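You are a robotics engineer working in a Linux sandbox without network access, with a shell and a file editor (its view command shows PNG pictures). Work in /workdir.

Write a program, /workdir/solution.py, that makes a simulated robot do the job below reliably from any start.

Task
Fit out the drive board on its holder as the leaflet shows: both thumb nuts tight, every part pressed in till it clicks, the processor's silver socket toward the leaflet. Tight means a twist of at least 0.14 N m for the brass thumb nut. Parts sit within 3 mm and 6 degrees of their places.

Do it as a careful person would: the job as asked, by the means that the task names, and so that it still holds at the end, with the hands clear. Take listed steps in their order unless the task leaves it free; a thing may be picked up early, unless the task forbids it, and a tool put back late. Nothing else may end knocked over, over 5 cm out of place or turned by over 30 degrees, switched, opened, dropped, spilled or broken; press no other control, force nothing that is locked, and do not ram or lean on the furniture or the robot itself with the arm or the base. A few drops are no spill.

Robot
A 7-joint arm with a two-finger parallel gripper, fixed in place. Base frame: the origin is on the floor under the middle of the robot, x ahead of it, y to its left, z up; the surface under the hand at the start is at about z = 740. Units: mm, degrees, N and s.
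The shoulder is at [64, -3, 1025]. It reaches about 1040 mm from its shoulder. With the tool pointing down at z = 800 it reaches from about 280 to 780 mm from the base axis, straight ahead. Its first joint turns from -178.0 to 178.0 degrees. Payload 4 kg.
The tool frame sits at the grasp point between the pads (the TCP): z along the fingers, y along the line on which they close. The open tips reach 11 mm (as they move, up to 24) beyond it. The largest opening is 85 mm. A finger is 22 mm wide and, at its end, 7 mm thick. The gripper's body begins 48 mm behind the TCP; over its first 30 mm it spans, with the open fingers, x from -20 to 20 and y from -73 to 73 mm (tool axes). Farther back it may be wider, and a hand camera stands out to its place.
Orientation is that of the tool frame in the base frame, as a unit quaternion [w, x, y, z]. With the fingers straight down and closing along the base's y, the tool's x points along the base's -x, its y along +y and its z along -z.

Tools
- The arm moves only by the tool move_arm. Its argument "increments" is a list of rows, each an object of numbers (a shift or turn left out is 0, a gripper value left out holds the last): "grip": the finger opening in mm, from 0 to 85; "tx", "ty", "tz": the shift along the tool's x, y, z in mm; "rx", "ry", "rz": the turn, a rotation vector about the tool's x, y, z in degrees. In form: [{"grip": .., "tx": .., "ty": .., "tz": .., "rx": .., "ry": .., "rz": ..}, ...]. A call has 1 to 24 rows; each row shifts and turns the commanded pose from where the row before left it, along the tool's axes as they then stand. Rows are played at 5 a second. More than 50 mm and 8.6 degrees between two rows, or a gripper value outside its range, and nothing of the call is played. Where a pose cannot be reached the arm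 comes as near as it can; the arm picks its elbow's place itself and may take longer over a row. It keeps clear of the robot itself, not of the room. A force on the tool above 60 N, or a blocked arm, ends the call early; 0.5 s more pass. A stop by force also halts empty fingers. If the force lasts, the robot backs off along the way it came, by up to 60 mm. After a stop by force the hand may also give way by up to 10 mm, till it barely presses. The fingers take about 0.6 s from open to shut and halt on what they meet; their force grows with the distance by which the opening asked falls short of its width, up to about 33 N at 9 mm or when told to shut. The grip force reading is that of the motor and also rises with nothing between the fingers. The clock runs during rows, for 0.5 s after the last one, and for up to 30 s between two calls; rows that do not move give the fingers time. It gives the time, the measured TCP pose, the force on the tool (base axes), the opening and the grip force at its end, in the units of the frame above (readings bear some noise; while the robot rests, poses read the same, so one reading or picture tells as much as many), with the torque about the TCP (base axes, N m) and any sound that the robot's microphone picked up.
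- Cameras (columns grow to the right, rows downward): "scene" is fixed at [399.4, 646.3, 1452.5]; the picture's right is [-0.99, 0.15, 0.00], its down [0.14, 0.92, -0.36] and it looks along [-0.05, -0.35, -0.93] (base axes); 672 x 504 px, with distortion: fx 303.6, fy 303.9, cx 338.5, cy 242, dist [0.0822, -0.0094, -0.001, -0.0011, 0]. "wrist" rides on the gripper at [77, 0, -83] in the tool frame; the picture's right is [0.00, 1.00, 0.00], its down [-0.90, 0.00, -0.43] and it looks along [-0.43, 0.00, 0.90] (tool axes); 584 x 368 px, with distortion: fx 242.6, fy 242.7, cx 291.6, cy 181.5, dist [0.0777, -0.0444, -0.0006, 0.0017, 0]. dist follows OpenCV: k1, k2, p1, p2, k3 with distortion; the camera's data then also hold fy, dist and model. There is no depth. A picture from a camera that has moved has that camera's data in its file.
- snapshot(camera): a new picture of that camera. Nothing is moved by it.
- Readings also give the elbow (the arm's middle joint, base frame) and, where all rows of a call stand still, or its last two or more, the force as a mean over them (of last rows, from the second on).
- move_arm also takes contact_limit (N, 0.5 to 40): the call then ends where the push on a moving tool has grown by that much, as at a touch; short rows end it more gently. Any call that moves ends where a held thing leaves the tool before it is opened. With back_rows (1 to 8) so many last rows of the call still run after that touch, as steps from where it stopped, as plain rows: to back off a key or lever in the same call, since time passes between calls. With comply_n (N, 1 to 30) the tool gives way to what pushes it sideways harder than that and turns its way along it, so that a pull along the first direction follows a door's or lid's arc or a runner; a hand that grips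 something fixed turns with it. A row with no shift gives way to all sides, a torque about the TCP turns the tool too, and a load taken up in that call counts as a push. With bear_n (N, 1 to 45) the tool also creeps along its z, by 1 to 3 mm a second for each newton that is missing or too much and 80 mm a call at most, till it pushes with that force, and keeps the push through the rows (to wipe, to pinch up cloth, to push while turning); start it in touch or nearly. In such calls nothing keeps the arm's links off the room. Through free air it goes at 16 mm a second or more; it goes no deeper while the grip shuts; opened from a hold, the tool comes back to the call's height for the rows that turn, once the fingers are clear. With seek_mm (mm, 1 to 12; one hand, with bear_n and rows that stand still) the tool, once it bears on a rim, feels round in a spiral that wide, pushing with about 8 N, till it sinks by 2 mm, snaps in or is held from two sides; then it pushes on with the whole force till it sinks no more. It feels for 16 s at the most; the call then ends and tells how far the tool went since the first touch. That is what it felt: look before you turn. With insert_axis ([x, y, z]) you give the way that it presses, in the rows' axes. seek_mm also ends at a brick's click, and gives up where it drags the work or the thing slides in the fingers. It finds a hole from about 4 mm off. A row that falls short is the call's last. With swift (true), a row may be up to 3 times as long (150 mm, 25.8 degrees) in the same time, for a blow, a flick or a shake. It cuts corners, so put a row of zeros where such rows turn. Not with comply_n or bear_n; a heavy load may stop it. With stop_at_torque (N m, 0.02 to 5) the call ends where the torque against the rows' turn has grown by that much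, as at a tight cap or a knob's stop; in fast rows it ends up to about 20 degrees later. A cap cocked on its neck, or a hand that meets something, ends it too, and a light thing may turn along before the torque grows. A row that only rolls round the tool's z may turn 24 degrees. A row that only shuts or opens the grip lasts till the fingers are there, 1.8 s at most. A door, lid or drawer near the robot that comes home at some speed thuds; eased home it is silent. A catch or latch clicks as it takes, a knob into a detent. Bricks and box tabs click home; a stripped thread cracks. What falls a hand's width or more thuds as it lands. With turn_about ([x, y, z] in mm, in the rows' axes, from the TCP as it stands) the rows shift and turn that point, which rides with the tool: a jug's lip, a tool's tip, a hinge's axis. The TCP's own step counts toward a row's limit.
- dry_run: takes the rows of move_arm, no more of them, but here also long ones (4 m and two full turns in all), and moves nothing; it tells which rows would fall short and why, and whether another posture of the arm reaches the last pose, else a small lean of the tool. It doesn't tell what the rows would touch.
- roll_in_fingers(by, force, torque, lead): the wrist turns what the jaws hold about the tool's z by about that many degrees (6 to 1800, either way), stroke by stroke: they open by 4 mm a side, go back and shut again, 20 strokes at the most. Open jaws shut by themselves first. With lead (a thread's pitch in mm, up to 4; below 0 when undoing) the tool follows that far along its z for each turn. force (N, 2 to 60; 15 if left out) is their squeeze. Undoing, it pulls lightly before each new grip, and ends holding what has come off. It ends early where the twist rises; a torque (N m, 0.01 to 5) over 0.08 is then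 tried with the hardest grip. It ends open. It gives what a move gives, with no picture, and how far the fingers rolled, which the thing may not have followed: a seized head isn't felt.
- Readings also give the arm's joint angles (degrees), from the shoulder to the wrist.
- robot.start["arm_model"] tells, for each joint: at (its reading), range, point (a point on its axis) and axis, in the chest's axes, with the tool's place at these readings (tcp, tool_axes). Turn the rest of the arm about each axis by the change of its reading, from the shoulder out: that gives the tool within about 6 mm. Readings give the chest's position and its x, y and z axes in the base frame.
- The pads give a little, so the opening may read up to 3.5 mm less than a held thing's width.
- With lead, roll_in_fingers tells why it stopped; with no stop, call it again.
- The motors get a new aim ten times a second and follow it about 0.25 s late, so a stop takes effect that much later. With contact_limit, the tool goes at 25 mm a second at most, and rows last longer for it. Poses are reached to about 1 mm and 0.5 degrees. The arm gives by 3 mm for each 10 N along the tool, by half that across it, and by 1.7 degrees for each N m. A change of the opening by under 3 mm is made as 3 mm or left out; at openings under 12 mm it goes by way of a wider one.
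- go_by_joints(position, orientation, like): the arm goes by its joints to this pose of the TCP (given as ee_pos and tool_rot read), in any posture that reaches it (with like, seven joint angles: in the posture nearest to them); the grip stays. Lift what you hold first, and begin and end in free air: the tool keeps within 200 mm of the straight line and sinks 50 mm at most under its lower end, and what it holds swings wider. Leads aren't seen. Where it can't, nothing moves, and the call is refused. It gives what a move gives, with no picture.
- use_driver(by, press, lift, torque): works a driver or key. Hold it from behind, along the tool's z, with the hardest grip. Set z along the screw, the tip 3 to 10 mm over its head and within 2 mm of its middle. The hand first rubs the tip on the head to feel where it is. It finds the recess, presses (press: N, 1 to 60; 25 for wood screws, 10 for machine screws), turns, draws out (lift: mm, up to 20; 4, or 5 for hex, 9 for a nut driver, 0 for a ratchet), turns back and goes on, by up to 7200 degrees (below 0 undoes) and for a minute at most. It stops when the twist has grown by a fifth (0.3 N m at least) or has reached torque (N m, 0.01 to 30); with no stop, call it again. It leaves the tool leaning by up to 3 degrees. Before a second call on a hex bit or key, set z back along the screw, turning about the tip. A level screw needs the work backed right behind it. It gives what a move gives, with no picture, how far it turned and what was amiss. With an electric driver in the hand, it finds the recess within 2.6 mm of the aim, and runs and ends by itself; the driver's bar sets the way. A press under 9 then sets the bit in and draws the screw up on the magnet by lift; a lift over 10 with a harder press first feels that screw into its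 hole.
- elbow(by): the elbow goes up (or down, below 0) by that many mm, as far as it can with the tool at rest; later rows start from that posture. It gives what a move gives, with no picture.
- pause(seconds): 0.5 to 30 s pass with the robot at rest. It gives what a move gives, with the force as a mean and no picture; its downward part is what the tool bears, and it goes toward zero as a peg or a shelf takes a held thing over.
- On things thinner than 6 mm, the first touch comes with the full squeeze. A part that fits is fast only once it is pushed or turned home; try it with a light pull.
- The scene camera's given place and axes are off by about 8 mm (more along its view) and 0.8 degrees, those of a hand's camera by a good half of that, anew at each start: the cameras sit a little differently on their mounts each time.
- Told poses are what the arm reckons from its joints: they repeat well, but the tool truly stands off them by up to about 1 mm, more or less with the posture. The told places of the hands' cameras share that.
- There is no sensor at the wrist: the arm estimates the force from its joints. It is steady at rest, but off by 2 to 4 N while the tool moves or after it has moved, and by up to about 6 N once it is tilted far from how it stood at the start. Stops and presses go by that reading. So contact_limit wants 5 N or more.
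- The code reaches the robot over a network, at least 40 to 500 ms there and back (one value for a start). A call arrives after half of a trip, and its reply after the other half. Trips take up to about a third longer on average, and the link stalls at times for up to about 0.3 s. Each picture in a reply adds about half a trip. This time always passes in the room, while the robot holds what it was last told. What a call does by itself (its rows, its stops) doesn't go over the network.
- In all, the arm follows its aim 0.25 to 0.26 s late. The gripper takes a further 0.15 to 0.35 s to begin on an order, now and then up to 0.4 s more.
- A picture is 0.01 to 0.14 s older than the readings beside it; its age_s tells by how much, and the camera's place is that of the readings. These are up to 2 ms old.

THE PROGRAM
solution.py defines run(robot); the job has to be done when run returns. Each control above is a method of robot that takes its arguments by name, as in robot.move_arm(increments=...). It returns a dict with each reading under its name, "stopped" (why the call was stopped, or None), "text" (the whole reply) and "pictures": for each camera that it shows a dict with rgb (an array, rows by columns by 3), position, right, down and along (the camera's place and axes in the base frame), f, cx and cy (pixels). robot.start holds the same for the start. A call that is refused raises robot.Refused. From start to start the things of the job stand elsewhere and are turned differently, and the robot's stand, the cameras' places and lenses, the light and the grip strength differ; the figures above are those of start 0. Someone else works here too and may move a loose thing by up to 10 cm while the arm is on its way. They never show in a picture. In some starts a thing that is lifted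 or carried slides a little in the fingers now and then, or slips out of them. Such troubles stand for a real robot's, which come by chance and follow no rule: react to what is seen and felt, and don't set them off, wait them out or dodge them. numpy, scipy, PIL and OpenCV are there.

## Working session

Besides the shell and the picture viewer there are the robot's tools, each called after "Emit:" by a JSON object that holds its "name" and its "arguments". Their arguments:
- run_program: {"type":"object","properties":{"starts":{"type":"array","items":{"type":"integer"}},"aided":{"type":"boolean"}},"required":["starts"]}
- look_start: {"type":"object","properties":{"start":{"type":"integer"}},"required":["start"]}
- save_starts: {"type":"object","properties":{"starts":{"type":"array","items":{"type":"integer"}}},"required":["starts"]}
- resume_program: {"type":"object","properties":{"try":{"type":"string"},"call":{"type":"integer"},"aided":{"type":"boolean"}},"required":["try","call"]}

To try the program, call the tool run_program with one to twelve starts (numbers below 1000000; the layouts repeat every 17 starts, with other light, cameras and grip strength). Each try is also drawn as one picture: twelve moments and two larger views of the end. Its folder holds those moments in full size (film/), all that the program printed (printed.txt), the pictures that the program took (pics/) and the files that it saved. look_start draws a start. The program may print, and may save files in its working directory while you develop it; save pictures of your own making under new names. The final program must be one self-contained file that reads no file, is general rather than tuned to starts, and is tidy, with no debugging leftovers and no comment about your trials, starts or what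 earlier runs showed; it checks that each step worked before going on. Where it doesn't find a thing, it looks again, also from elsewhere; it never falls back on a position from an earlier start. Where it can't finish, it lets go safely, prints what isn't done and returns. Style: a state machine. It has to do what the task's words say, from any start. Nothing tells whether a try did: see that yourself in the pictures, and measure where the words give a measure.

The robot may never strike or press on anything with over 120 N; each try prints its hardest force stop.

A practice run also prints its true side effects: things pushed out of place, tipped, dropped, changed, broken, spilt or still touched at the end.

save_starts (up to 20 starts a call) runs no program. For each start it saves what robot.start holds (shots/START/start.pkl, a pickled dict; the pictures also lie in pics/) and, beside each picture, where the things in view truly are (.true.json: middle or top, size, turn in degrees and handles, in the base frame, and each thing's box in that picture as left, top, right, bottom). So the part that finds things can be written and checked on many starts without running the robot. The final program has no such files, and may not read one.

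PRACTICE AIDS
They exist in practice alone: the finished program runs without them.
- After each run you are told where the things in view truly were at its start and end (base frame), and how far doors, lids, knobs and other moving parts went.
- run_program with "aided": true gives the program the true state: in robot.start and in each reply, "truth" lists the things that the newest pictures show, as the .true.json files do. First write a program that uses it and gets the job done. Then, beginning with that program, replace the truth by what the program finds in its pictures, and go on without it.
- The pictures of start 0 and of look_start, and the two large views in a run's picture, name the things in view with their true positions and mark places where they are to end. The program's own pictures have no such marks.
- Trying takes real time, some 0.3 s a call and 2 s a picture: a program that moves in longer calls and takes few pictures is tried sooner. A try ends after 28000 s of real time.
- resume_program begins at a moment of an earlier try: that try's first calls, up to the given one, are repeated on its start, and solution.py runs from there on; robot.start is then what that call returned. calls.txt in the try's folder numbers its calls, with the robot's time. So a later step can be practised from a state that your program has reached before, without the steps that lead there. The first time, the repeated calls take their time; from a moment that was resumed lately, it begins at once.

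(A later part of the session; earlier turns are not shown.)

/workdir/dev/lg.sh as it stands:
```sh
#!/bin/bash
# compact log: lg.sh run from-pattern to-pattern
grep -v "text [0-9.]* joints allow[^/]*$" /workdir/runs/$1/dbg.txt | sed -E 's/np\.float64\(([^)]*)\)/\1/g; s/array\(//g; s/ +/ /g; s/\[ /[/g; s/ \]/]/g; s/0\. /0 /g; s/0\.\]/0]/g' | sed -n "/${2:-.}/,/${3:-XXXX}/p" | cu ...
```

Emit:
{"name": "run_program", "arguments": {"starts": [63,64,65,66,67,51,52,53,54,55,56,57], "aided": true}}

```text
start 63: the program ran to its end; ended at 2844 s after 1363 calls; force stops 0; side effects: none; picture: runs/048_start63/film.png
truly, at the start (base frame, mm): green drive board middle [535.0, 454.0, 754.0], turned -149.0 degrees; brass thumb nut middle [728.0, 368.0, 747.0], turned -94.0 degrees; brass thumb nut middle [494.0, 270.0, 747.0], turned -54.0 degrees; blue processor module middle [443.0, 186.0, 747.0], turned 54.0 degrees; red motor driver middle [661.0, 7.0, 747.0], turned 168.0 degrees; purple motor driver middle [510.0, 146.0, 747.0], turned 139.0 degrees; white motor driver middle [719.0, 274.0, 747.0], turned 155.0 degrees; orange relay middle [543.0, 10.0, 748.0], turned 15.0 degrees; round buzzer middle [724.0, 225.0, 749.0], turned 37.0 degrees; yellow fuse middle [784.0, 302.0, 742.0], turned 147.0 degrees; green terminal block middle [632.0, 68.0, 746.0], turned -98.0 degrees; green terminal block middle [705.0, 70.0, 746.0], turned 176.0 degrees; grey speed knob middle [460.0, -29.0, 748.0], turned -110.0 degrees
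truly, at the end (base frame, mm): green drive board middle [619.0, 195.0, 772.0], turned -90.0 degrees; brass thumb nut middle [569.0, 271.0, 771.0], turned -127.0 degrees; brass thumb nut middle [671.0, 119.0, 771.0], turned -135.0 degrees; blue processor module middle [622.0, 261.0, 769.0], turned -90.0 degrees; red motor driver middle [657.0, 239.0, 773.0], turned 90.0 degrees; purple motor driver middle [657.0, 199.0, 773.0], turned -90.0 degrees; white motor driver middle [657.0, 159.0, 773.0], turned -90.0 degrees; orange relay middle [618.0, 153.0, 773.0], turned 90.0 degrees; round buzzer middle [619.0, 225.0, 771.0], turned -89.0 degrees; yellow fuse middle [618.0, 123.0, 772.0], turned -90.0 degrees; green terminal block middle [575.0, 227.0, 773.0], turned -90.0 degrees; green terminal block middle [575.0, 191.0, 773.0], turned -90.0 degrees; grey speed knob middle [577.0, 153.0, 775.0], turned 71.0 degrees
truly, parts that move: flat brown box lid flap turns from 90 (shut) to 0 (open) degrees: 0 at the start, 0 to 0 on the way, 0 at the end
All steps are done.

start 64: the program ran to its end; ended at 3349 s after 1421 calls; force stops 0; side effects: none; picture: runs/048_start64/film.png
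truly, at the start (base frame, mm): green drive board middle [455.0, 271.0, 754.0], turned 16.0 degrees; brass thumb nut middle [524.0, 150.0, 747.0], turned 100.0 degrees; brass thumb nut middle [690.0, -74.0, 747.0], turned 33.0 degrees; blue processor module middle [634.0, -61.0, 747.0], turned -10.0 degrees; red motor driver middle [772.0, 121.0, 747.0], turned -71.0 degrees; purple motor driver middle [396.0, -44.0, 747.0], turned -154.0 degrees; white motor driver middle [455.0, 35.0, 747.0], turned -163.0 degrees; orange relay middle [534.0, -60.0, 748.0], turned -154.0 degrees; round buzzer middle [471.0, 121.0, 749.0], turned -140.0 degrees; yellow fuse middle [473.0, -113.0, 742.0], turned -175.0 degrees; green terminal block middle [729.0, 104.0, 746.0], turned 16.0 degrees; green terminal block middle [602.0, -189.0, 746.0], turned -117.0 degrees; grey speed knob middle [564.0, -113.0, 748.0], turned -113.0 degrees
truly, at the end (base frame, mm): green drive board middle [619.0, 95.0, 772.0], turned -90.0 degrees; brass thumb nut middle [671.0, 19.0, 771.0], turned -91.0 degrees; brass thumb nut middle [569.0, 171.0, 771.0], turned -62.0 degrees; blue processor module middle [622.0, 161.0, 769.0], turned -90.0 degrees; red motor driver middle [657.0, 139.0, 773.0], turned 91.0 degrees; purple motor driver middle [657.0, 99.0, 773.0], turned 90.0 degrees; white motor driver middle [657.0, 59.0, 773.0], turned -90.0 degrees; orange relay middle [618.0, 53.0, 773.0], turned -90.0 degrees; round buzzer middle [617.0, 123.0, 777.0], turned -84.0 degrees; yellow fuse middle [618.0, 23.0, 772.0], turned 90.0 degrees; green terminal block middle [575.0, 127.0, 773.0], turned -89.0 degrees; green terminal block middle [575.0, 91.0, 773.0], turned 90.0 degrees; grey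 speed knob middle [577.0, 53.0, 775.0], turned -75.0 degrees
truly, parts that move: flat brown box lid flap turns from 90 (shut) to 0 (open) degrees: 0 at the start, 0 to 0 on the way, 0 at the end; flat brown box right lid wing turns from 90 (shut) to 0 (open) degrees: 0 at the start, 0 to 0 on the way, 0 at the end; flat brown box lid turns from 90 (shut) to 0 (open) degrees: 0 at the start, 0 to 0 on the way, 0 at the end
Giving up: the buzzer does not click
All steps are done.

start 65: the program ran to its end; ended at 3629 s after 1603 calls; force stops 0; side effects: none; picture: runs/048_start65/film.png
truly, at the start (base frame, mm): green drive board middle [570.0, 390.0, 754.0], turned 0.0 degrees; brass thumb nut middle [735.0, 327.0, 747.0], turned 7.0 degrees; brass thumb nut middle [649.0, 483.0, 747.0], turned 101.0 degrees; blue processor module middle [510.0, -84.0, 747.0], turned -26.0 degrees; red motor driver middle [673.0, 178.0, 747.0], turned 107.0 degrees; purple motor driver middle [400.0, 112.0, 747.0], turned 152.0 degrees; white motor driver middle [361.0, 161.0, 747.0], turned -164.0 degrees; orange relay middle [716.0, -48.0, 748.0], turned 175.0 degrees; round buzzer middle [556.0, 305.0, 749.0], turned 24.0 degrees; yellow fuse middle [442.0, 241.0, 742.0], turned -61.0 degrees; green terminal block middle [732.0, 239.0, 746.0], turned 71.0 degrees; green terminal block middle [522.0, 35.0, 746.0], turned -43.0 degrees; grey speed knob middle [636.0, 40.0, 748.0], turned -98.0 degrees
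truly, at the end (base frame, mm): green drive board middle [569.0, 195.0, 772.0], turned -90.0 degrees; brass thumb nut middle [519.0, 271.0, 771.0], turned -73.0 degrees; brass thumb nut middle [621.0, 119.0, 771.0], turned 179.0 degrees; blue processor module middle [572.0, 261.0, 769.0], turned -90.0 degrees; red motor driver middle [607.0, 239.0, 773.0], turned 91.0 degrees; purple motor driver middle [607.0, 199.0, 773.0], turned 90.0 degrees; white motor driver middle [607.0, 159.0, 773.0], turned 91.0 degrees; orange relay middle [568.0, 152.0, 773.0], turned -90.0 degrees; round buzzer middle [569.0, 225.0, 771.0], turned -92.0 degrees; yellow fuse middle [568.0, 123.0, 772.0], turned -90.0 degrees; green terminal block middle [525.0, 191.0, 773.0], turned 90.0 degrees; green terminal block middle [525.0, 227.0, 773.0], turned 90.0 degrees; grey speed knob middle [527.0, 153.0, 775.0], turned -102.0 degrees; grey fuse stand middle [690.0, 116.0, 744.0], turned -95.0 degrees
truly, parts that move: flat brown box lid flap turns from 90 (shut) to 0 (open) degrees: 0 at the start, 0 to 0 on the way, 0 at the end
All steps are done.

start 66: the program ran to its end; ended at 3149 s after 1547 calls; force stops 3, the hardest at 60 N; side effects: none; picture: runs/048_start66/film.png
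truly, at the start (base frame, mm): green drive board middle [467.0, 613.0, 754.0], turned -109.0 degrees; brass thumb nut middle [684.0, 214.0, 747.0], turned -158.0 degrees; brass thumb nut middle [639.0, 564.0, 747.0], turned 31.0 degrees; blue processor module middle [517.0, 166.0, 747.0], turned -165.0 degrees; red motor driver middle [410.0, 266.0, 747.0], turned -126.0 degrees; purple motor driver middle [394.0, 180.0, 747.0], turned 164.0 degrees; white motor driver middle [666.0, 268.0, 747.0], turned -86.0 degrees; orange relay middle [413.0, 439.0, 748.0], turned -79.0 degrees; round buzzer middle [488.0, 234.0, 749.0], turned -58.0 degrees; yellow fuse middle [425.0, 328.0, 742.0], turned -179.0 degrees; green terminal block middle [417.0, 382.0, 746.0], turned -162.0 degrees; green terminal block middle [711.0, 150.0, 746.0], turned 94.0 degrees; grey speed knob middle [635.0, 190.0, 748.0], turned -160.0 degrees
truly, at the end (base frame, mm): green drive board middle [569.0, 395.0, 772.0], turned -90.0 degrees; brass thumb nut middle [621.0, 319.0, 771.0], turned -86.0 degrees; blue processor module middle [611.0, 421.0, 768.0], turned 90.0 degrees; purple motor driver middle [607.0, 399.0, 773.0], turned -89.0 degrees; white motor driver middle [653.0, 349.0, 749.0], turned 142.0 degrees; orange relay middle [568.0, 353.0, 773.0], turned 90.0 degrees; yellow fuse middle [561.0, 263.0, 742.0], turned -75.0 degrees; green terminal block middle [525.0, 391.0, 773.0], turned 91.0 degrees; grey speed knob middle [527.0, 353.0, 775.0], turned -93.0 degrees; small gripper middle [515.0, 45.0, 801.0], turned -90.0 degrees; wooden gripper stand middle [515.0, 45.0, 786.0], turned -90.0 degrees; grey fuse stand middle [690.0, 320.0, 744.0], turned -90.0 degrees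; servo controller middle [605.0, 45.0, 751.0], turned -90.0 degrees; wrist servo middle [504.0, -45.0, 772.0], turned -90.0 degrees
Giving up: the processor is not to be seen
Giving up: the white driver lies on the board where the fingers can't get at it
Giving up: the fuse does not click
All steps are done.

start 67: the program ran to its end; ended at 2874 s after 1471 calls; force stops 0; side effects: none; picture: runs/048_start67/film.png
truly, at the start (base frame, mm): green drive board middle [490.0, 375.0, 754.0], turned 55.0 degrees; brass thumb nut middle [498.0, -90.0, 747.0], turned -107.0 degrees; brass thumb nut middle [468.0, 193.0, 747.0], turned -84.0 degrees; blue processor module middle [772.0, 5.0, 747.0], turned -102.0 degrees; red motor driver middle [546.0, 20.0, 747.0], turned -133.0 degrees; purple motor driver middle [667.0, -1.0, 747.0], turned 131.0 degrees; white motor driver middle [685.0, 369.0, 747.0], turned -55.0 degrees; orange relay middle [667.0, -89.0, 748.0], turned 149.0 degrees; round buzzer middle [742.0, -125.0, 749.0], turned 13.0 degrees; yellow fuse middle [755.0, 218.0, 742.0], turned -70.0 degrees; green terminal block middle [747.0, 146.0, 746.0], turned 83.0 degrees; green terminal block middle [580.0, -99.0, 746.0], turned -126.0 degrees; grey speed knob middle [594.0, -24.0, 748.0], turned -143.0 degrees; small gripper middle [565.0, -205.0, 801.0], turned -90.0 degrees; wooden gripper stand middle [565.0, -205.0, 786.0], turned -90.0 degrees; wrist servo middle [554.0, -295.0, 772.0], turned -90.0 degrees
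truly, at the end (base frame, mm): green drive board middle [619.0, 145.0, 772.0], turned -90.0 degrees; brass thumb nut middle [267.0, 78.0, 751.0], turned -33.0 degrees; brass thumb nut middle [569.0, 221.0, 771.0], turned -97.0 degrees; blue processor module middle [622.0, 211.0, 769.0], turned -90.0 degrees; red motor driver middle [657.0, 189.0, 773.0], turned -89.0 degrees; purple motor driver middle [657.0, 149.0, 773.0], turned 90.0 degrees; white motor driver middle [657.0, 109.0, 773.0], turned 91.0 degrees; orange relay middle [618.0, 103.0, 773.0], turned 90.0 degrees; round buzzer middle [619.0, 175.0, 771.0], turned -89.0 degrees; yellow fuse middle [618.0, 73.0, 772.0], turned 90.0 degrees; green terminal block middle [575.0, 177.0, 773.0], turned -89.0 degrees; green terminal block middle [575.0, 141.0, 773.0], turned 91.0 degrees; grey speed knob middle [577.0, 103.0, 775.0], turned -85.0 degrees
truly, parts that move: flat brown box lid flap turns from 90 (shut) to 0 (open) degrees: 0 at the start, 0 to 0 on the way, 0 at the end; flat brown box right lid wing turns from 90 (shut) to 0 (open) degrees: 0 at the start, 0 to 0 on the way, 0 at the end
Giving up: the second thumb nut is not to be seen
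All steps are done.

start 51: the program ran to its end; ended at 3445 s after 1424 calls; force stops 0; side effects: none; picture: runs/048_start51/film.png
truly, at the start (base frame, mm): green drive board middle [566.0, 505.0, 754.0], turned -119.0 degrees; brass thumb nut middle [700.0, 376.0, 747.0], turned 135.0 degrees; brass thumb nut middle [422.0, 102.0, 747.0], turned -146.0 degrees; blue processor module middle [446.0, 322.0, 747.0], turned -7.0 degrees; red motor driver middle [600.0, -82.0, 747.0], turned 89.0 degrees; purple motor driver middle [343.0, 4.0, 747.0], turned 10.0 degrees; white motor driver middle [767.0, -50.0, 747.0], turned 148.0 degrees; orange relay middle [435.0, 178.0, 748.0], turned 92.0 degrees; round buzzer middle [645.0, 256.0, 749.0], turned 141.0 degrees; yellow fuse middle [604.0, 44.0, 742.0], turned 67.0 degrees; green terminal block middle [579.0, 333.0, 746.0], turned -114.0 degrees; green terminal block middle [521.0, 21.0, 746.0], turned 51.0 degrees; grey speed knob middle [639.0, -82.0, 748.0], turned 28.0 degrees; small gripper middle [515.0, -155.0, 801.0], turned -90.0 degrees; wooden gripper stand middle [515.0, -155.0, 786.0], turned -90.0 degrees; grey fuse stand middle [690.0, 120.0, 744.0], turned -90.0 degrees
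truly, at the end (base frame, mm): green drive board middle [569.0, 196.0, 772.0], turned -90.0 degrees; brass thumb nut middle [519.0, 271.0, 771.0], turned -167.0 degrees; brass thumb nut middle [621.0, 119.0, 771.0], turned 45.0 degrees; blue processor module middle [572.0, 262.0, 769.0], turned -90.0 degrees; red motor driver middle [566.0, -117.0, 747.0], turned 133.0 degrees; purple motor driver middle [607.0, 200.0, 773.0], turned -90.0 degrees; white motor driver middle [607.0, 160.0, 773.0], turned 90.0 degrees; orange relay middle [568.0, 154.0, 773.0], turned -90.0 degrees; round buzzer middle [569.0, 226.0, 771.0], turned -90.0 degrees; yellow fuse middle [568.0, 124.0, 772.0], turned 90.0 degrees; green terminal block middle [525.0, 228.0, 773.0], turned 90.0 degrees; green terminal block middle [525.0, 192.0, 773.0], turned -90.0 degrees; grey speed knob middle [527.0, 154.0, 775.0], turned -75.0 degrees; grey fuse stand middle [690.0, 120.0, 744.0], turned -90.0 degrees
truly, parts that move: flat brown box lid flap turns from 90 (shut) to 0 (open) degrees: 0 at the start, 0 to 0 on the way, 0 at the end
Giving up: there is no way to take the red driver
All steps are done.

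start 52: the program ran to its end; ended at 2514 s after 1255 calls; force stops 0; side effects: none; picture: runs/048_start52/film.png
truly, at the start (base frame, mm): green drive board middle [473.0, 274.0, 754.0], turned -99.0 degrees; brass thumb nut middle [841.0, 381.0, 747.0], turned -128.0 degrees; brass thumb nut middle [658.0, 385.0, 747.0], turned -125.0 degrees; blue processor module middle [470.0, 136.0, 747.0], turned 13.0 degrees; red motor driver middle [750.0, 195.0, 747.0], turned -116.0 degrees; purple motor driver middle [842.0, 111.0, 747.0], turned 4.0 degrees; white motor driver middle [707.0, -84.0, 747.0], turned -45.0 degrees; orange relay middle [465.0, 67.0, 748.0], turned 35.0 degrees; round buzzer middle [500.0, 17.0, 749.0], turned 98.0 degrees; yellow fuse middle [815.0, 192.0, 742.0], turned -98.0 degrees; green terminal block middle [675.0, 35.0, 746.0], turned -142.0 degrees; green terminal block middle [634.0, -95.0, 746.0], turned -120.0 degrees; grey speed knob middle [554.0, 151.0, 748.0], turned 62.0 degrees
truly, at the end (base frame, mm): green drive board middle [669.0, 195.0, 772.0], turned -90.0 degrees; brass thumb nut middle [619.0, 271.0, 771.0], turned 142.0 degrees; brass thumb nut middle [721.0, 119.0, 771.0], turned -64.0 degrees; blue processor module middle [672.0, 261.0, 769.0], turned -90.0 degrees; red motor driver middle [707.0, 239.0, 773.0], turned -90.0 degrees; purple motor driver middle [707.0, 199.0, 773.0], turned 91.0 degrees; white motor driver middle [707.0, 159.0, 773.0], turned 91.0 degrees; orange relay middle [668.0, 153.0, 773.0], turned -90.0 degrees; round buzzer middle [669.0, 225.0, 771.0], turned -90.0 degrees; yellow fuse middle [668.0, 123.0, 771.0], turned -89.0 degrees; green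 terminal block middle [625.0, 227.0, 773.0], turned -90.0 degrees; green terminal block middle [625.0, 191.0, 773.0], turned 90.0 degrees; grey speed knob middle [627.0, 153.0, 775.0], turned 105.0 degrees
truly, parts that move: flat brown box lid flap turns from 90 (shut) to 0 (open) degrees: 0 at the start, 0 to 0 on the way, 0 at the end
All steps are done.

start 53: the program ran to its end; ended at 4303 s after 1665 calls; force stops 0; side effects: none; picture: runs/048_start53/film.png
truly, at the start (base frame, mm): green drive board middle [533.0, 477.0, 754.0], turned 106.0 degrees; brass thumb nut middle [504.0, 206.0, 747.0], turned -150.0 degrees; brass thumb nut middle [647.0, 382.0, 747.0], turned -108.0 degrees; blue processor module middle [542.0, 44.0, 747.0], turned 89.0 degrees; red motor driver middle [715.0, 171.0, 747.0], turned 86.0 degrees; purple motor driver middle [749.0, 12.0, 747.0], turned -121.0 degrees; white motor driver middle [506.0, 282.0, 747.0], turned -129.0 degrees; orange relay middle [418.0, 16.0, 748.0], turned -49.0 degrees; round buzzer middle [390.0, 207.0, 749.0], turned -133.0 degrees; yellow fuse middle [607.0, -90.0, 742.0], turned 59.0 degrees; green terminal block middle [589.0, -35.0, 746.0], turned 101.0 degrees; green terminal block middle [762.0, 206.0, 746.0], turned 147.0 degrees; grey speed knob middle [796.0, 354.0, 748.0], turned -119.0 degrees
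truly, at the end (base frame, mm): green drive board middle [619.0, 195.0, 772.0], turned -90.0 degrees; brass thumb nut middle [671.0, 119.0, 771.0], turned -45.0 degrees; brass thumb nut middle [569.0, 271.0, 771.0], turned 125.0 degrees; blue processor module middle [622.0, 261.0, 769.0], turned -90.0 degrees; red motor driver middle [657.0, 239.0, 773.0], turned -90.0 degrees; purple motor driver middle [657.0, 199.0, 773.0], turned 90.0 degrees; white motor driver middle [657.0, 159.0, 773.0], turned 91.0 degrees; orange relay middle [618.0, 153.0, 773.0], turned -90.0 degrees; round buzzer middle [619.0, 225.0, 771.0], turned 89.0 degrees; yellow fuse middle [618.0, 123.0, 771.0], turned 90.0 degrees; green terminal block middle [575.0, 227.0, 773.0], turned -90.0 degrees; green terminal block middle [740.0, 116.0, 755.0], turned 167.0 degrees; grey speed knob middle [593.0, 192.0, 769.0], turned -79.0 degrees
truly, parts that move: flat brown box lid flap turns from 90 (shut) to 0 (open) degrees: 0 at the start, 0 to 0 on the way, 0 at the end
Giving up: the second terminal block is not to be seen
Giving up: the knob is not to be seen
All steps are done.

start 54: the program ran to its end; ended at 2461 s after 1269 calls; force stops 0; side effects: none; picture: runs/048_start54/film.png
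truly, at the start (base frame, mm): green drive board middle [738.0, 369.0, 754.0], turned 51.0 degrees; brass thumb nut middle [829.0, -62.0, 747.0], turned 134.0 degrees; brass thumb nut middle [510.0, 157.0, 747.0], turned -115.0 degrees; blue processor module middle [505.0, 22.0, 747.0], turned -99.0 degrees; red motor driver middle [760.0, -39.0, 747.0], turned 106.0 degrees; purple motor driver middle [755.0, 228.0, 747.0], turned 111.0 degrees; white motor driver middle [577.0, -73.0, 747.0], turned 154.0 degrees; orange relay middle [651.0, -112.0, 748.0], turned -95.0 degrees; round buzzer middle [540.0, 108.0, 749.0], turned 31.0 degrees; yellow fuse middle [771.0, 133.0, 742.0], turned 108.0 degrees; green terminal block middle [604.0, -159.0, 746.0], turned 103.0 degrees; green terminal block middle [519.0, -124.0, 746.0], turned 54.0 degrees; grey speed knob middle [465.0, -54.0, 748.0], turned 88.0 degrees
truly, at the end (base frame, mm): green drive board middle [669.0, 95.0, 772.0], turned -90.0 degrees; brass thumb nut middle [778.0, -228.0, 751.0], turned -94.0 degrees; brass thumb nut middle [619.0, 171.0, 771.0], turned -66.0 degrees; blue processor module middle [672.0, 161.0, 769.0], turned -90.0 degrees; red motor driver middle [707.0, 139.0, 773.0], turned -90.0 degrees; purple motor driver middle [707.0, 99.0, 773.0], turned -90.0 degrees; white motor driver middle [707.0, 59.0, 773.0], turned 90.0 degrees; orange relay middle [668.0, 53.0, 773.0], turned -90.0 degrees; round buzzer middle [669.0, 125.0, 771.0], turned 89.0 degrees; yellow fuse middle [668.0, 23.0, 772.0], turned -90.0 degrees; green terminal block middle [625.0, 91.0, 773.0], turned -90.0 degrees; green terminal block middle [625.0, 127.0, 773.0], turned -90.0 degrees; grey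 speed knob middle [627.0, 53.0, 775.0], turned -86.0 degrees
truly, parts that move: flat brown box lid flap turns from 90 (shut) to 0 (open) degrees: 0 at the start, 0 to 0 on the way, 0 at the end; flat brown box right lid wing turns from 90 (shut) to 0 (open) degrees: 0 at the start, 0 to 0 on the way, 0 at the end; flat brown box lid turns from 90 (shut) to 0 (open) degrees: 0 at the start, 0 to 0 on the way, 0 at the end
Giving up: the second thumb nut is not to be seen
All steps are done.

start 55: the program ran to its end; ended at 3326 s after 1428 calls; force stops 0; side effects: none; picture: runs/048_start55/film.png
truly, at the start (base frame, mm): green drive board middle [702.0, 347.0, 754.0], turned 19.0 degrees; brass thumb nut middle [598.0, 137.0, 747.0], turned 127.0 degrees; brass thumb nut middle [836.0, 317.0, 747.0], turned 91.0 degrees; blue processor module middle [754.0, -35.0, 747.0], turned 161.0 degrees; red motor driver middle [550.0, 15.0, 747.0], turned 73.0 degrees; purple motor driver middle [573.0, 73.0, 747.0], turned -79.0 degrees; white motor driver middle [632.0, -25.0, 747.0], turned 137.0 degrees; orange relay middle [625.0, -110.0, 748.0], turned 4.0 degrees; round buzzer middle [659.0, 36.0, 749.0], turned -56.0 degrees; yellow fuse middle [707.0, -122.0, 742.0], turned 21.0 degrees; green terminal block middle [837.0, -25.0, 746.0], turned 45.0 degrees; green terminal block middle [868.0, 125.0, 746.0], turned -149.0 degrees; grey speed knob middle [686.0, -45.0, 748.0], turned -124.0 degrees
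truly, at the end (base frame, mm): green drive board middle [719.0, 145.0, 772.0], turned -90.0 degrees; brass thumb nut middle [771.0, 69.0, 771.0], turned -76.0 degrees; brass thumb nut middle [669.0, 221.0, 771.0], turned -14.0 degrees; blue processor module middle [722.0, 211.0, 769.0], turned -90.0 degrees; red motor driver middle [757.0, 189.0, 773.0], turned 90.0 degrees; purple motor driver middle [757.0, 149.0, 773.0], turned -89.0 degrees; white motor driver middle [757.0, 109.0, 773.0], turned 90.0 degrees; orange relay middle [718.0, 103.0, 773.0], turned 90.0 degrees; round buzzer middle [719.0, 175.0, 771.0], turned 91.0 degrees; yellow fuse middle [718.0, 73.0, 772.0], turned 90.0 degrees; green terminal block middle [675.0, 141.0, 773.0], turned 90.0 degrees; green terminal block middle [675.0, 177.0, 773.0], turned 90.0 degrees; grey speed knob middle [677.0, 103.0, 775.0], turned -76.0 degrees
truly, parts that move: flat brown box lid flap turns from 90 (shut) to 0 (open) degrees: 0 at the start, 0 to 0 on the way, 0 at the end
All steps are done.

start 56: the program ran to its end; ended at 3388 s after 1514 calls; force stops 0; side effects: none; picture: runs/048_start56/film.png
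truly, at the start (base frame, mm): green drive board middle [752.0, 486.0, 754.0], turned 30.0 degrees; brass thumb nut middle [462.0, 184.0, 747.0], turned 46.0 degrees; brass thumb nut middle [550.0, 116.0, 747.0], turned -68.0 degrees; blue processor module middle [475.0, 128.0, 747.0], turned -20.0 degrees; red motor driver middle [720.0, 248.0, 747.0], turned 178.0 degrees; purple motor driver middle [646.0, 11.0, 747.0], turned 152.0 degrees; white motor driver middle [514.0, 379.0, 747.0], turned 166.0 degrees; orange relay middle [519.0, 243.0, 748.0], turned 46.0 degrees; round buzzer middle [524.0, 66.0, 749.0], turned 73.0 degrees; yellow fuse middle [744.0, -34.0, 742.0], turned -166.0 degrees; green terminal block middle [745.0, 111.0, 746.0], turned 100.0 degrees; green terminal block middle [595.0, 66.0, 746.0], turned 34.0 degrees; grey speed knob middle [684.0, 74.0, 748.0], turned -32.0 degrees; small gripper middle [565.0, -105.0, 801.0], turned -90.0 degrees; wooden gripper stand middle [565.0, -105.0, 786.0], turned -90.0 degrees; wrist servo middle [554.0, -195.0, 772.0], turned -90.0 degrees
truly, at the end (base frame, mm): green drive board middle [619.0, 245.0, 772.0], turned -90.0 degrees; brass thumb nut middle [569.0, 321.0, 771.0], turned 74.0 degrees; brass thumb nut middle [671.0, 169.0, 771.0], turned 157.0 degrees; blue processor module middle [622.0, 311.0, 769.0], turned -90.0 degrees; red motor driver middle [657.0, 289.0, 773.0], turned 90.0 degrees; purple motor driver middle [657.0, 249.0, 773.0], turned 91.0 degrees; white motor driver middle [657.0, 209.0, 773.0], turned 90.0 degrees; orange relay middle [618.0, 203.0, 773.0], turned 90.0 degrees; round buzzer middle [619.0, 275.0, 771.0], turned 88.0 degrees; yellow fuse middle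 [618.0, 173.0, 772.0], turned -90.0 degrees; green terminal block middle [575.0, 241.0, 773.0], turned 91.0 degrees; green terminal block middle [575.0, 277.0, 773.0], turned 90.0 degrees; grey speed knob middle [577.0, 203.0, 775.0], turned 109.0 degrees
All steps are done.

start 57: the program ran to its end; ended at 3450 s after 1526 calls; force stops 0; side effects: none; picture: runs/048_start57/film.png
truly, at the start (base frame, mm): green drive board middle [497.0, 309.0, 754.0], turned 153.0 degrees; brass thumb nut middle [485.0, 130.0, 747.0], turned -67.0 degrees; brass thumb nut middle [749.0, 29.0, 747.0], turned 113.0 degrees; blue processor module middle [537.0, -126.0, 747.0], turned 20.0 degrees; red motor driver middle [617.0, -78.0, 747.0], turned -171.0 degrees; purple motor driver middle [744.0, -48.0, 747.0], turned 145.0 degrees; white motor driver middle [594.0, -173.0, 747.0], turned 171.0 degrees; orange relay middle [373.0, -124.0, 748.0], turned 101.0 degrees; round buzzer middle [637.0, 222.0, 749.0], turned 173.0 degrees; yellow fuse middle [725.0, 209.0, 742.0], turned 58.0 degrees; green terminal block middle [681.0, 236.0, 746.0], turned 107.0 degrees; green terminal block middle [468.0, 9.0, 746.0], turned -92.0 degrees; grey speed knob middle [608.0, -123.0, 748.0], turned -150.0 degrees; grey fuse stand middle [690.0, 20.0, 744.0], turned -90.0 degrees
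truly, at the end (base frame, mm): green drive board middle [569.0, 95.0, 772.0], turned -90.0 degrees; brass thumb nut middle [621.0, 19.0, 771.0], turned 169.0 degrees; brass thumb nut middle [519.0, 171.0, 771.0], turned 5.0 degrees; blue processor module middle [572.0, 161.0, 769.0], turned -90.0 degrees; red motor driver middle [607.0, 139.0, 773.0], turned -90.0 degrees; purple motor driver middle [607.0, 99.0, 773.0], turned 91.0 degrees; white motor driver middle [607.0, 59.0, 773.0], turned -90.0 degrees; orange relay middle [568.0, 53.0, 773.0], turned 90.0 degrees; round buzzer middle [666.0, 343.0, 749.0], turned -86.0 degrees; yellow fuse middle [568.0, 23.0, 772.0], turned 90.0 degrees; green terminal block middle [525.0, 91.0, 773.0], turned -90.0 degrees; green terminal block middle [525.0, 127.0, 773.0], turned -90.0 degrees; grey speed knob middle [527.0, 53.0, 775.0], turned -79.0 degrees
truly, parts that move: flat brown box lid flap turns from 90 (shut) to 0 (open) degrees: 0 at the start, 0 to 0 on the way, 0 at the end; flat brown box right lid wing turns from 90 (shut) to 0 (open) degrees: 0 at the start, 0 to 0 on the way, 0 at the end; flat brown box lid turns from 90 (shut) to 0 (open) degrees: 0 at the start, 0 to 0 on the way, 0 at the end
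All steps are done.
```

```bash
cd /workdir/dev; ls; wc -l src/*.py; cat lg2.sh; cat build.sh
```

```text
a.png
b.png
boardposes.pkl
build.sh
cal0.pkl
cal_0.pkl
cal_1.pkl
cal_10.pkl
cal_11.pkl
cal_12.pkl
cal_13.pkl
cal_14.pkl
cal_15.pkl
cal_16.pkl
cal_2.pkl
cal_3.pkl
cal_4.pkl
cal_5.pkl
cal_6.pkl
cal_7.pkl
cal_8.pkl
cal_9.pkl
crops.py
e1.py
e2.py
e3.py
e4.py
e5.py
e6.py
ed.py
explib.py
fl.py
g1.py
geo.py
h1.py
lg.sh
lg2.sh
lib.py
m0.png
m1.png
m2.png
mk_rec.log
mk_rec.py
mont.py
o1.txt
o2.txt
o_buz.py
o_drop.py
o_drop2.py
o_exp.py
o_fastnut.py
o_goon.py
o_knob.py
o_nonuts.py
o_pick.py
o_short.py
o_x.py
p1.py
p2.py
p3.py
p4.py
pins.pkl
q1.py
q10.py
q11.py
q2.py
q3.py
q4.py
q5.py
q6.py
q7.py
q8.pkl
q8.py
q9.py
r0.pkl
r1.pkl
r9.pkl
rec.pkl
rec2.pkl
solution_039.py
src
src_old
src_old2
src_old3
src_old4
src_old5
src_old6
st.py
sum3.py
t1.py
t10.py
t11.py
t2.py
t20.py
t21.py
t22.py
t23.py
t3.py
t30.py
t31.py
t32.py
t33.py
t4.py
t5.py
t6.py
t7.py
t8.py
t9.py
targets.pkl
v1.py
v10.py
v2.py
v3.py
v4.py
v5.py
v6.py
v7.py
v8.py
v9.py
w1.py
w2.py
w3.py
w4.py
w5.py
w6.py
x0.py
x1.py
x2.py
x3.py
x4.py
x5.py
y1.py
y2.py
y3.py
   100 src/10_geometry.py
   163 src/20_render.py
   186 src/30_fit.py
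   219 src/40_arm.py
    41 src/50_parts.py
    44 src/52_board.py
    94 src/53_kinds.py
    76 src/55_view.py
   167 src/60_ground.py
   124 src/65_locate.py
   138 src/66_recognise.py
    67 src/67_strays.py
   257 src/70_room.py
   611 src/80_job.py
  2287 total
#!/bin/bash
W=${W:-140} /workdir/dev/lg.sh "$@" | grep -v "^ insert\|^ roll\|^ push\|slide\|^ gripped\|align share\|heard snap\|^ lay_board\|^ leave_on\|dropped on purpose\|recover\|^ table\|^ pins\|refit (\|^ holder\|survey board\|measure_holder"
#!/bin/bash
cd /workdir/dev; cat src/*.py "$@" > ../solution.py; python3 -m py_compile ../solution.py
```

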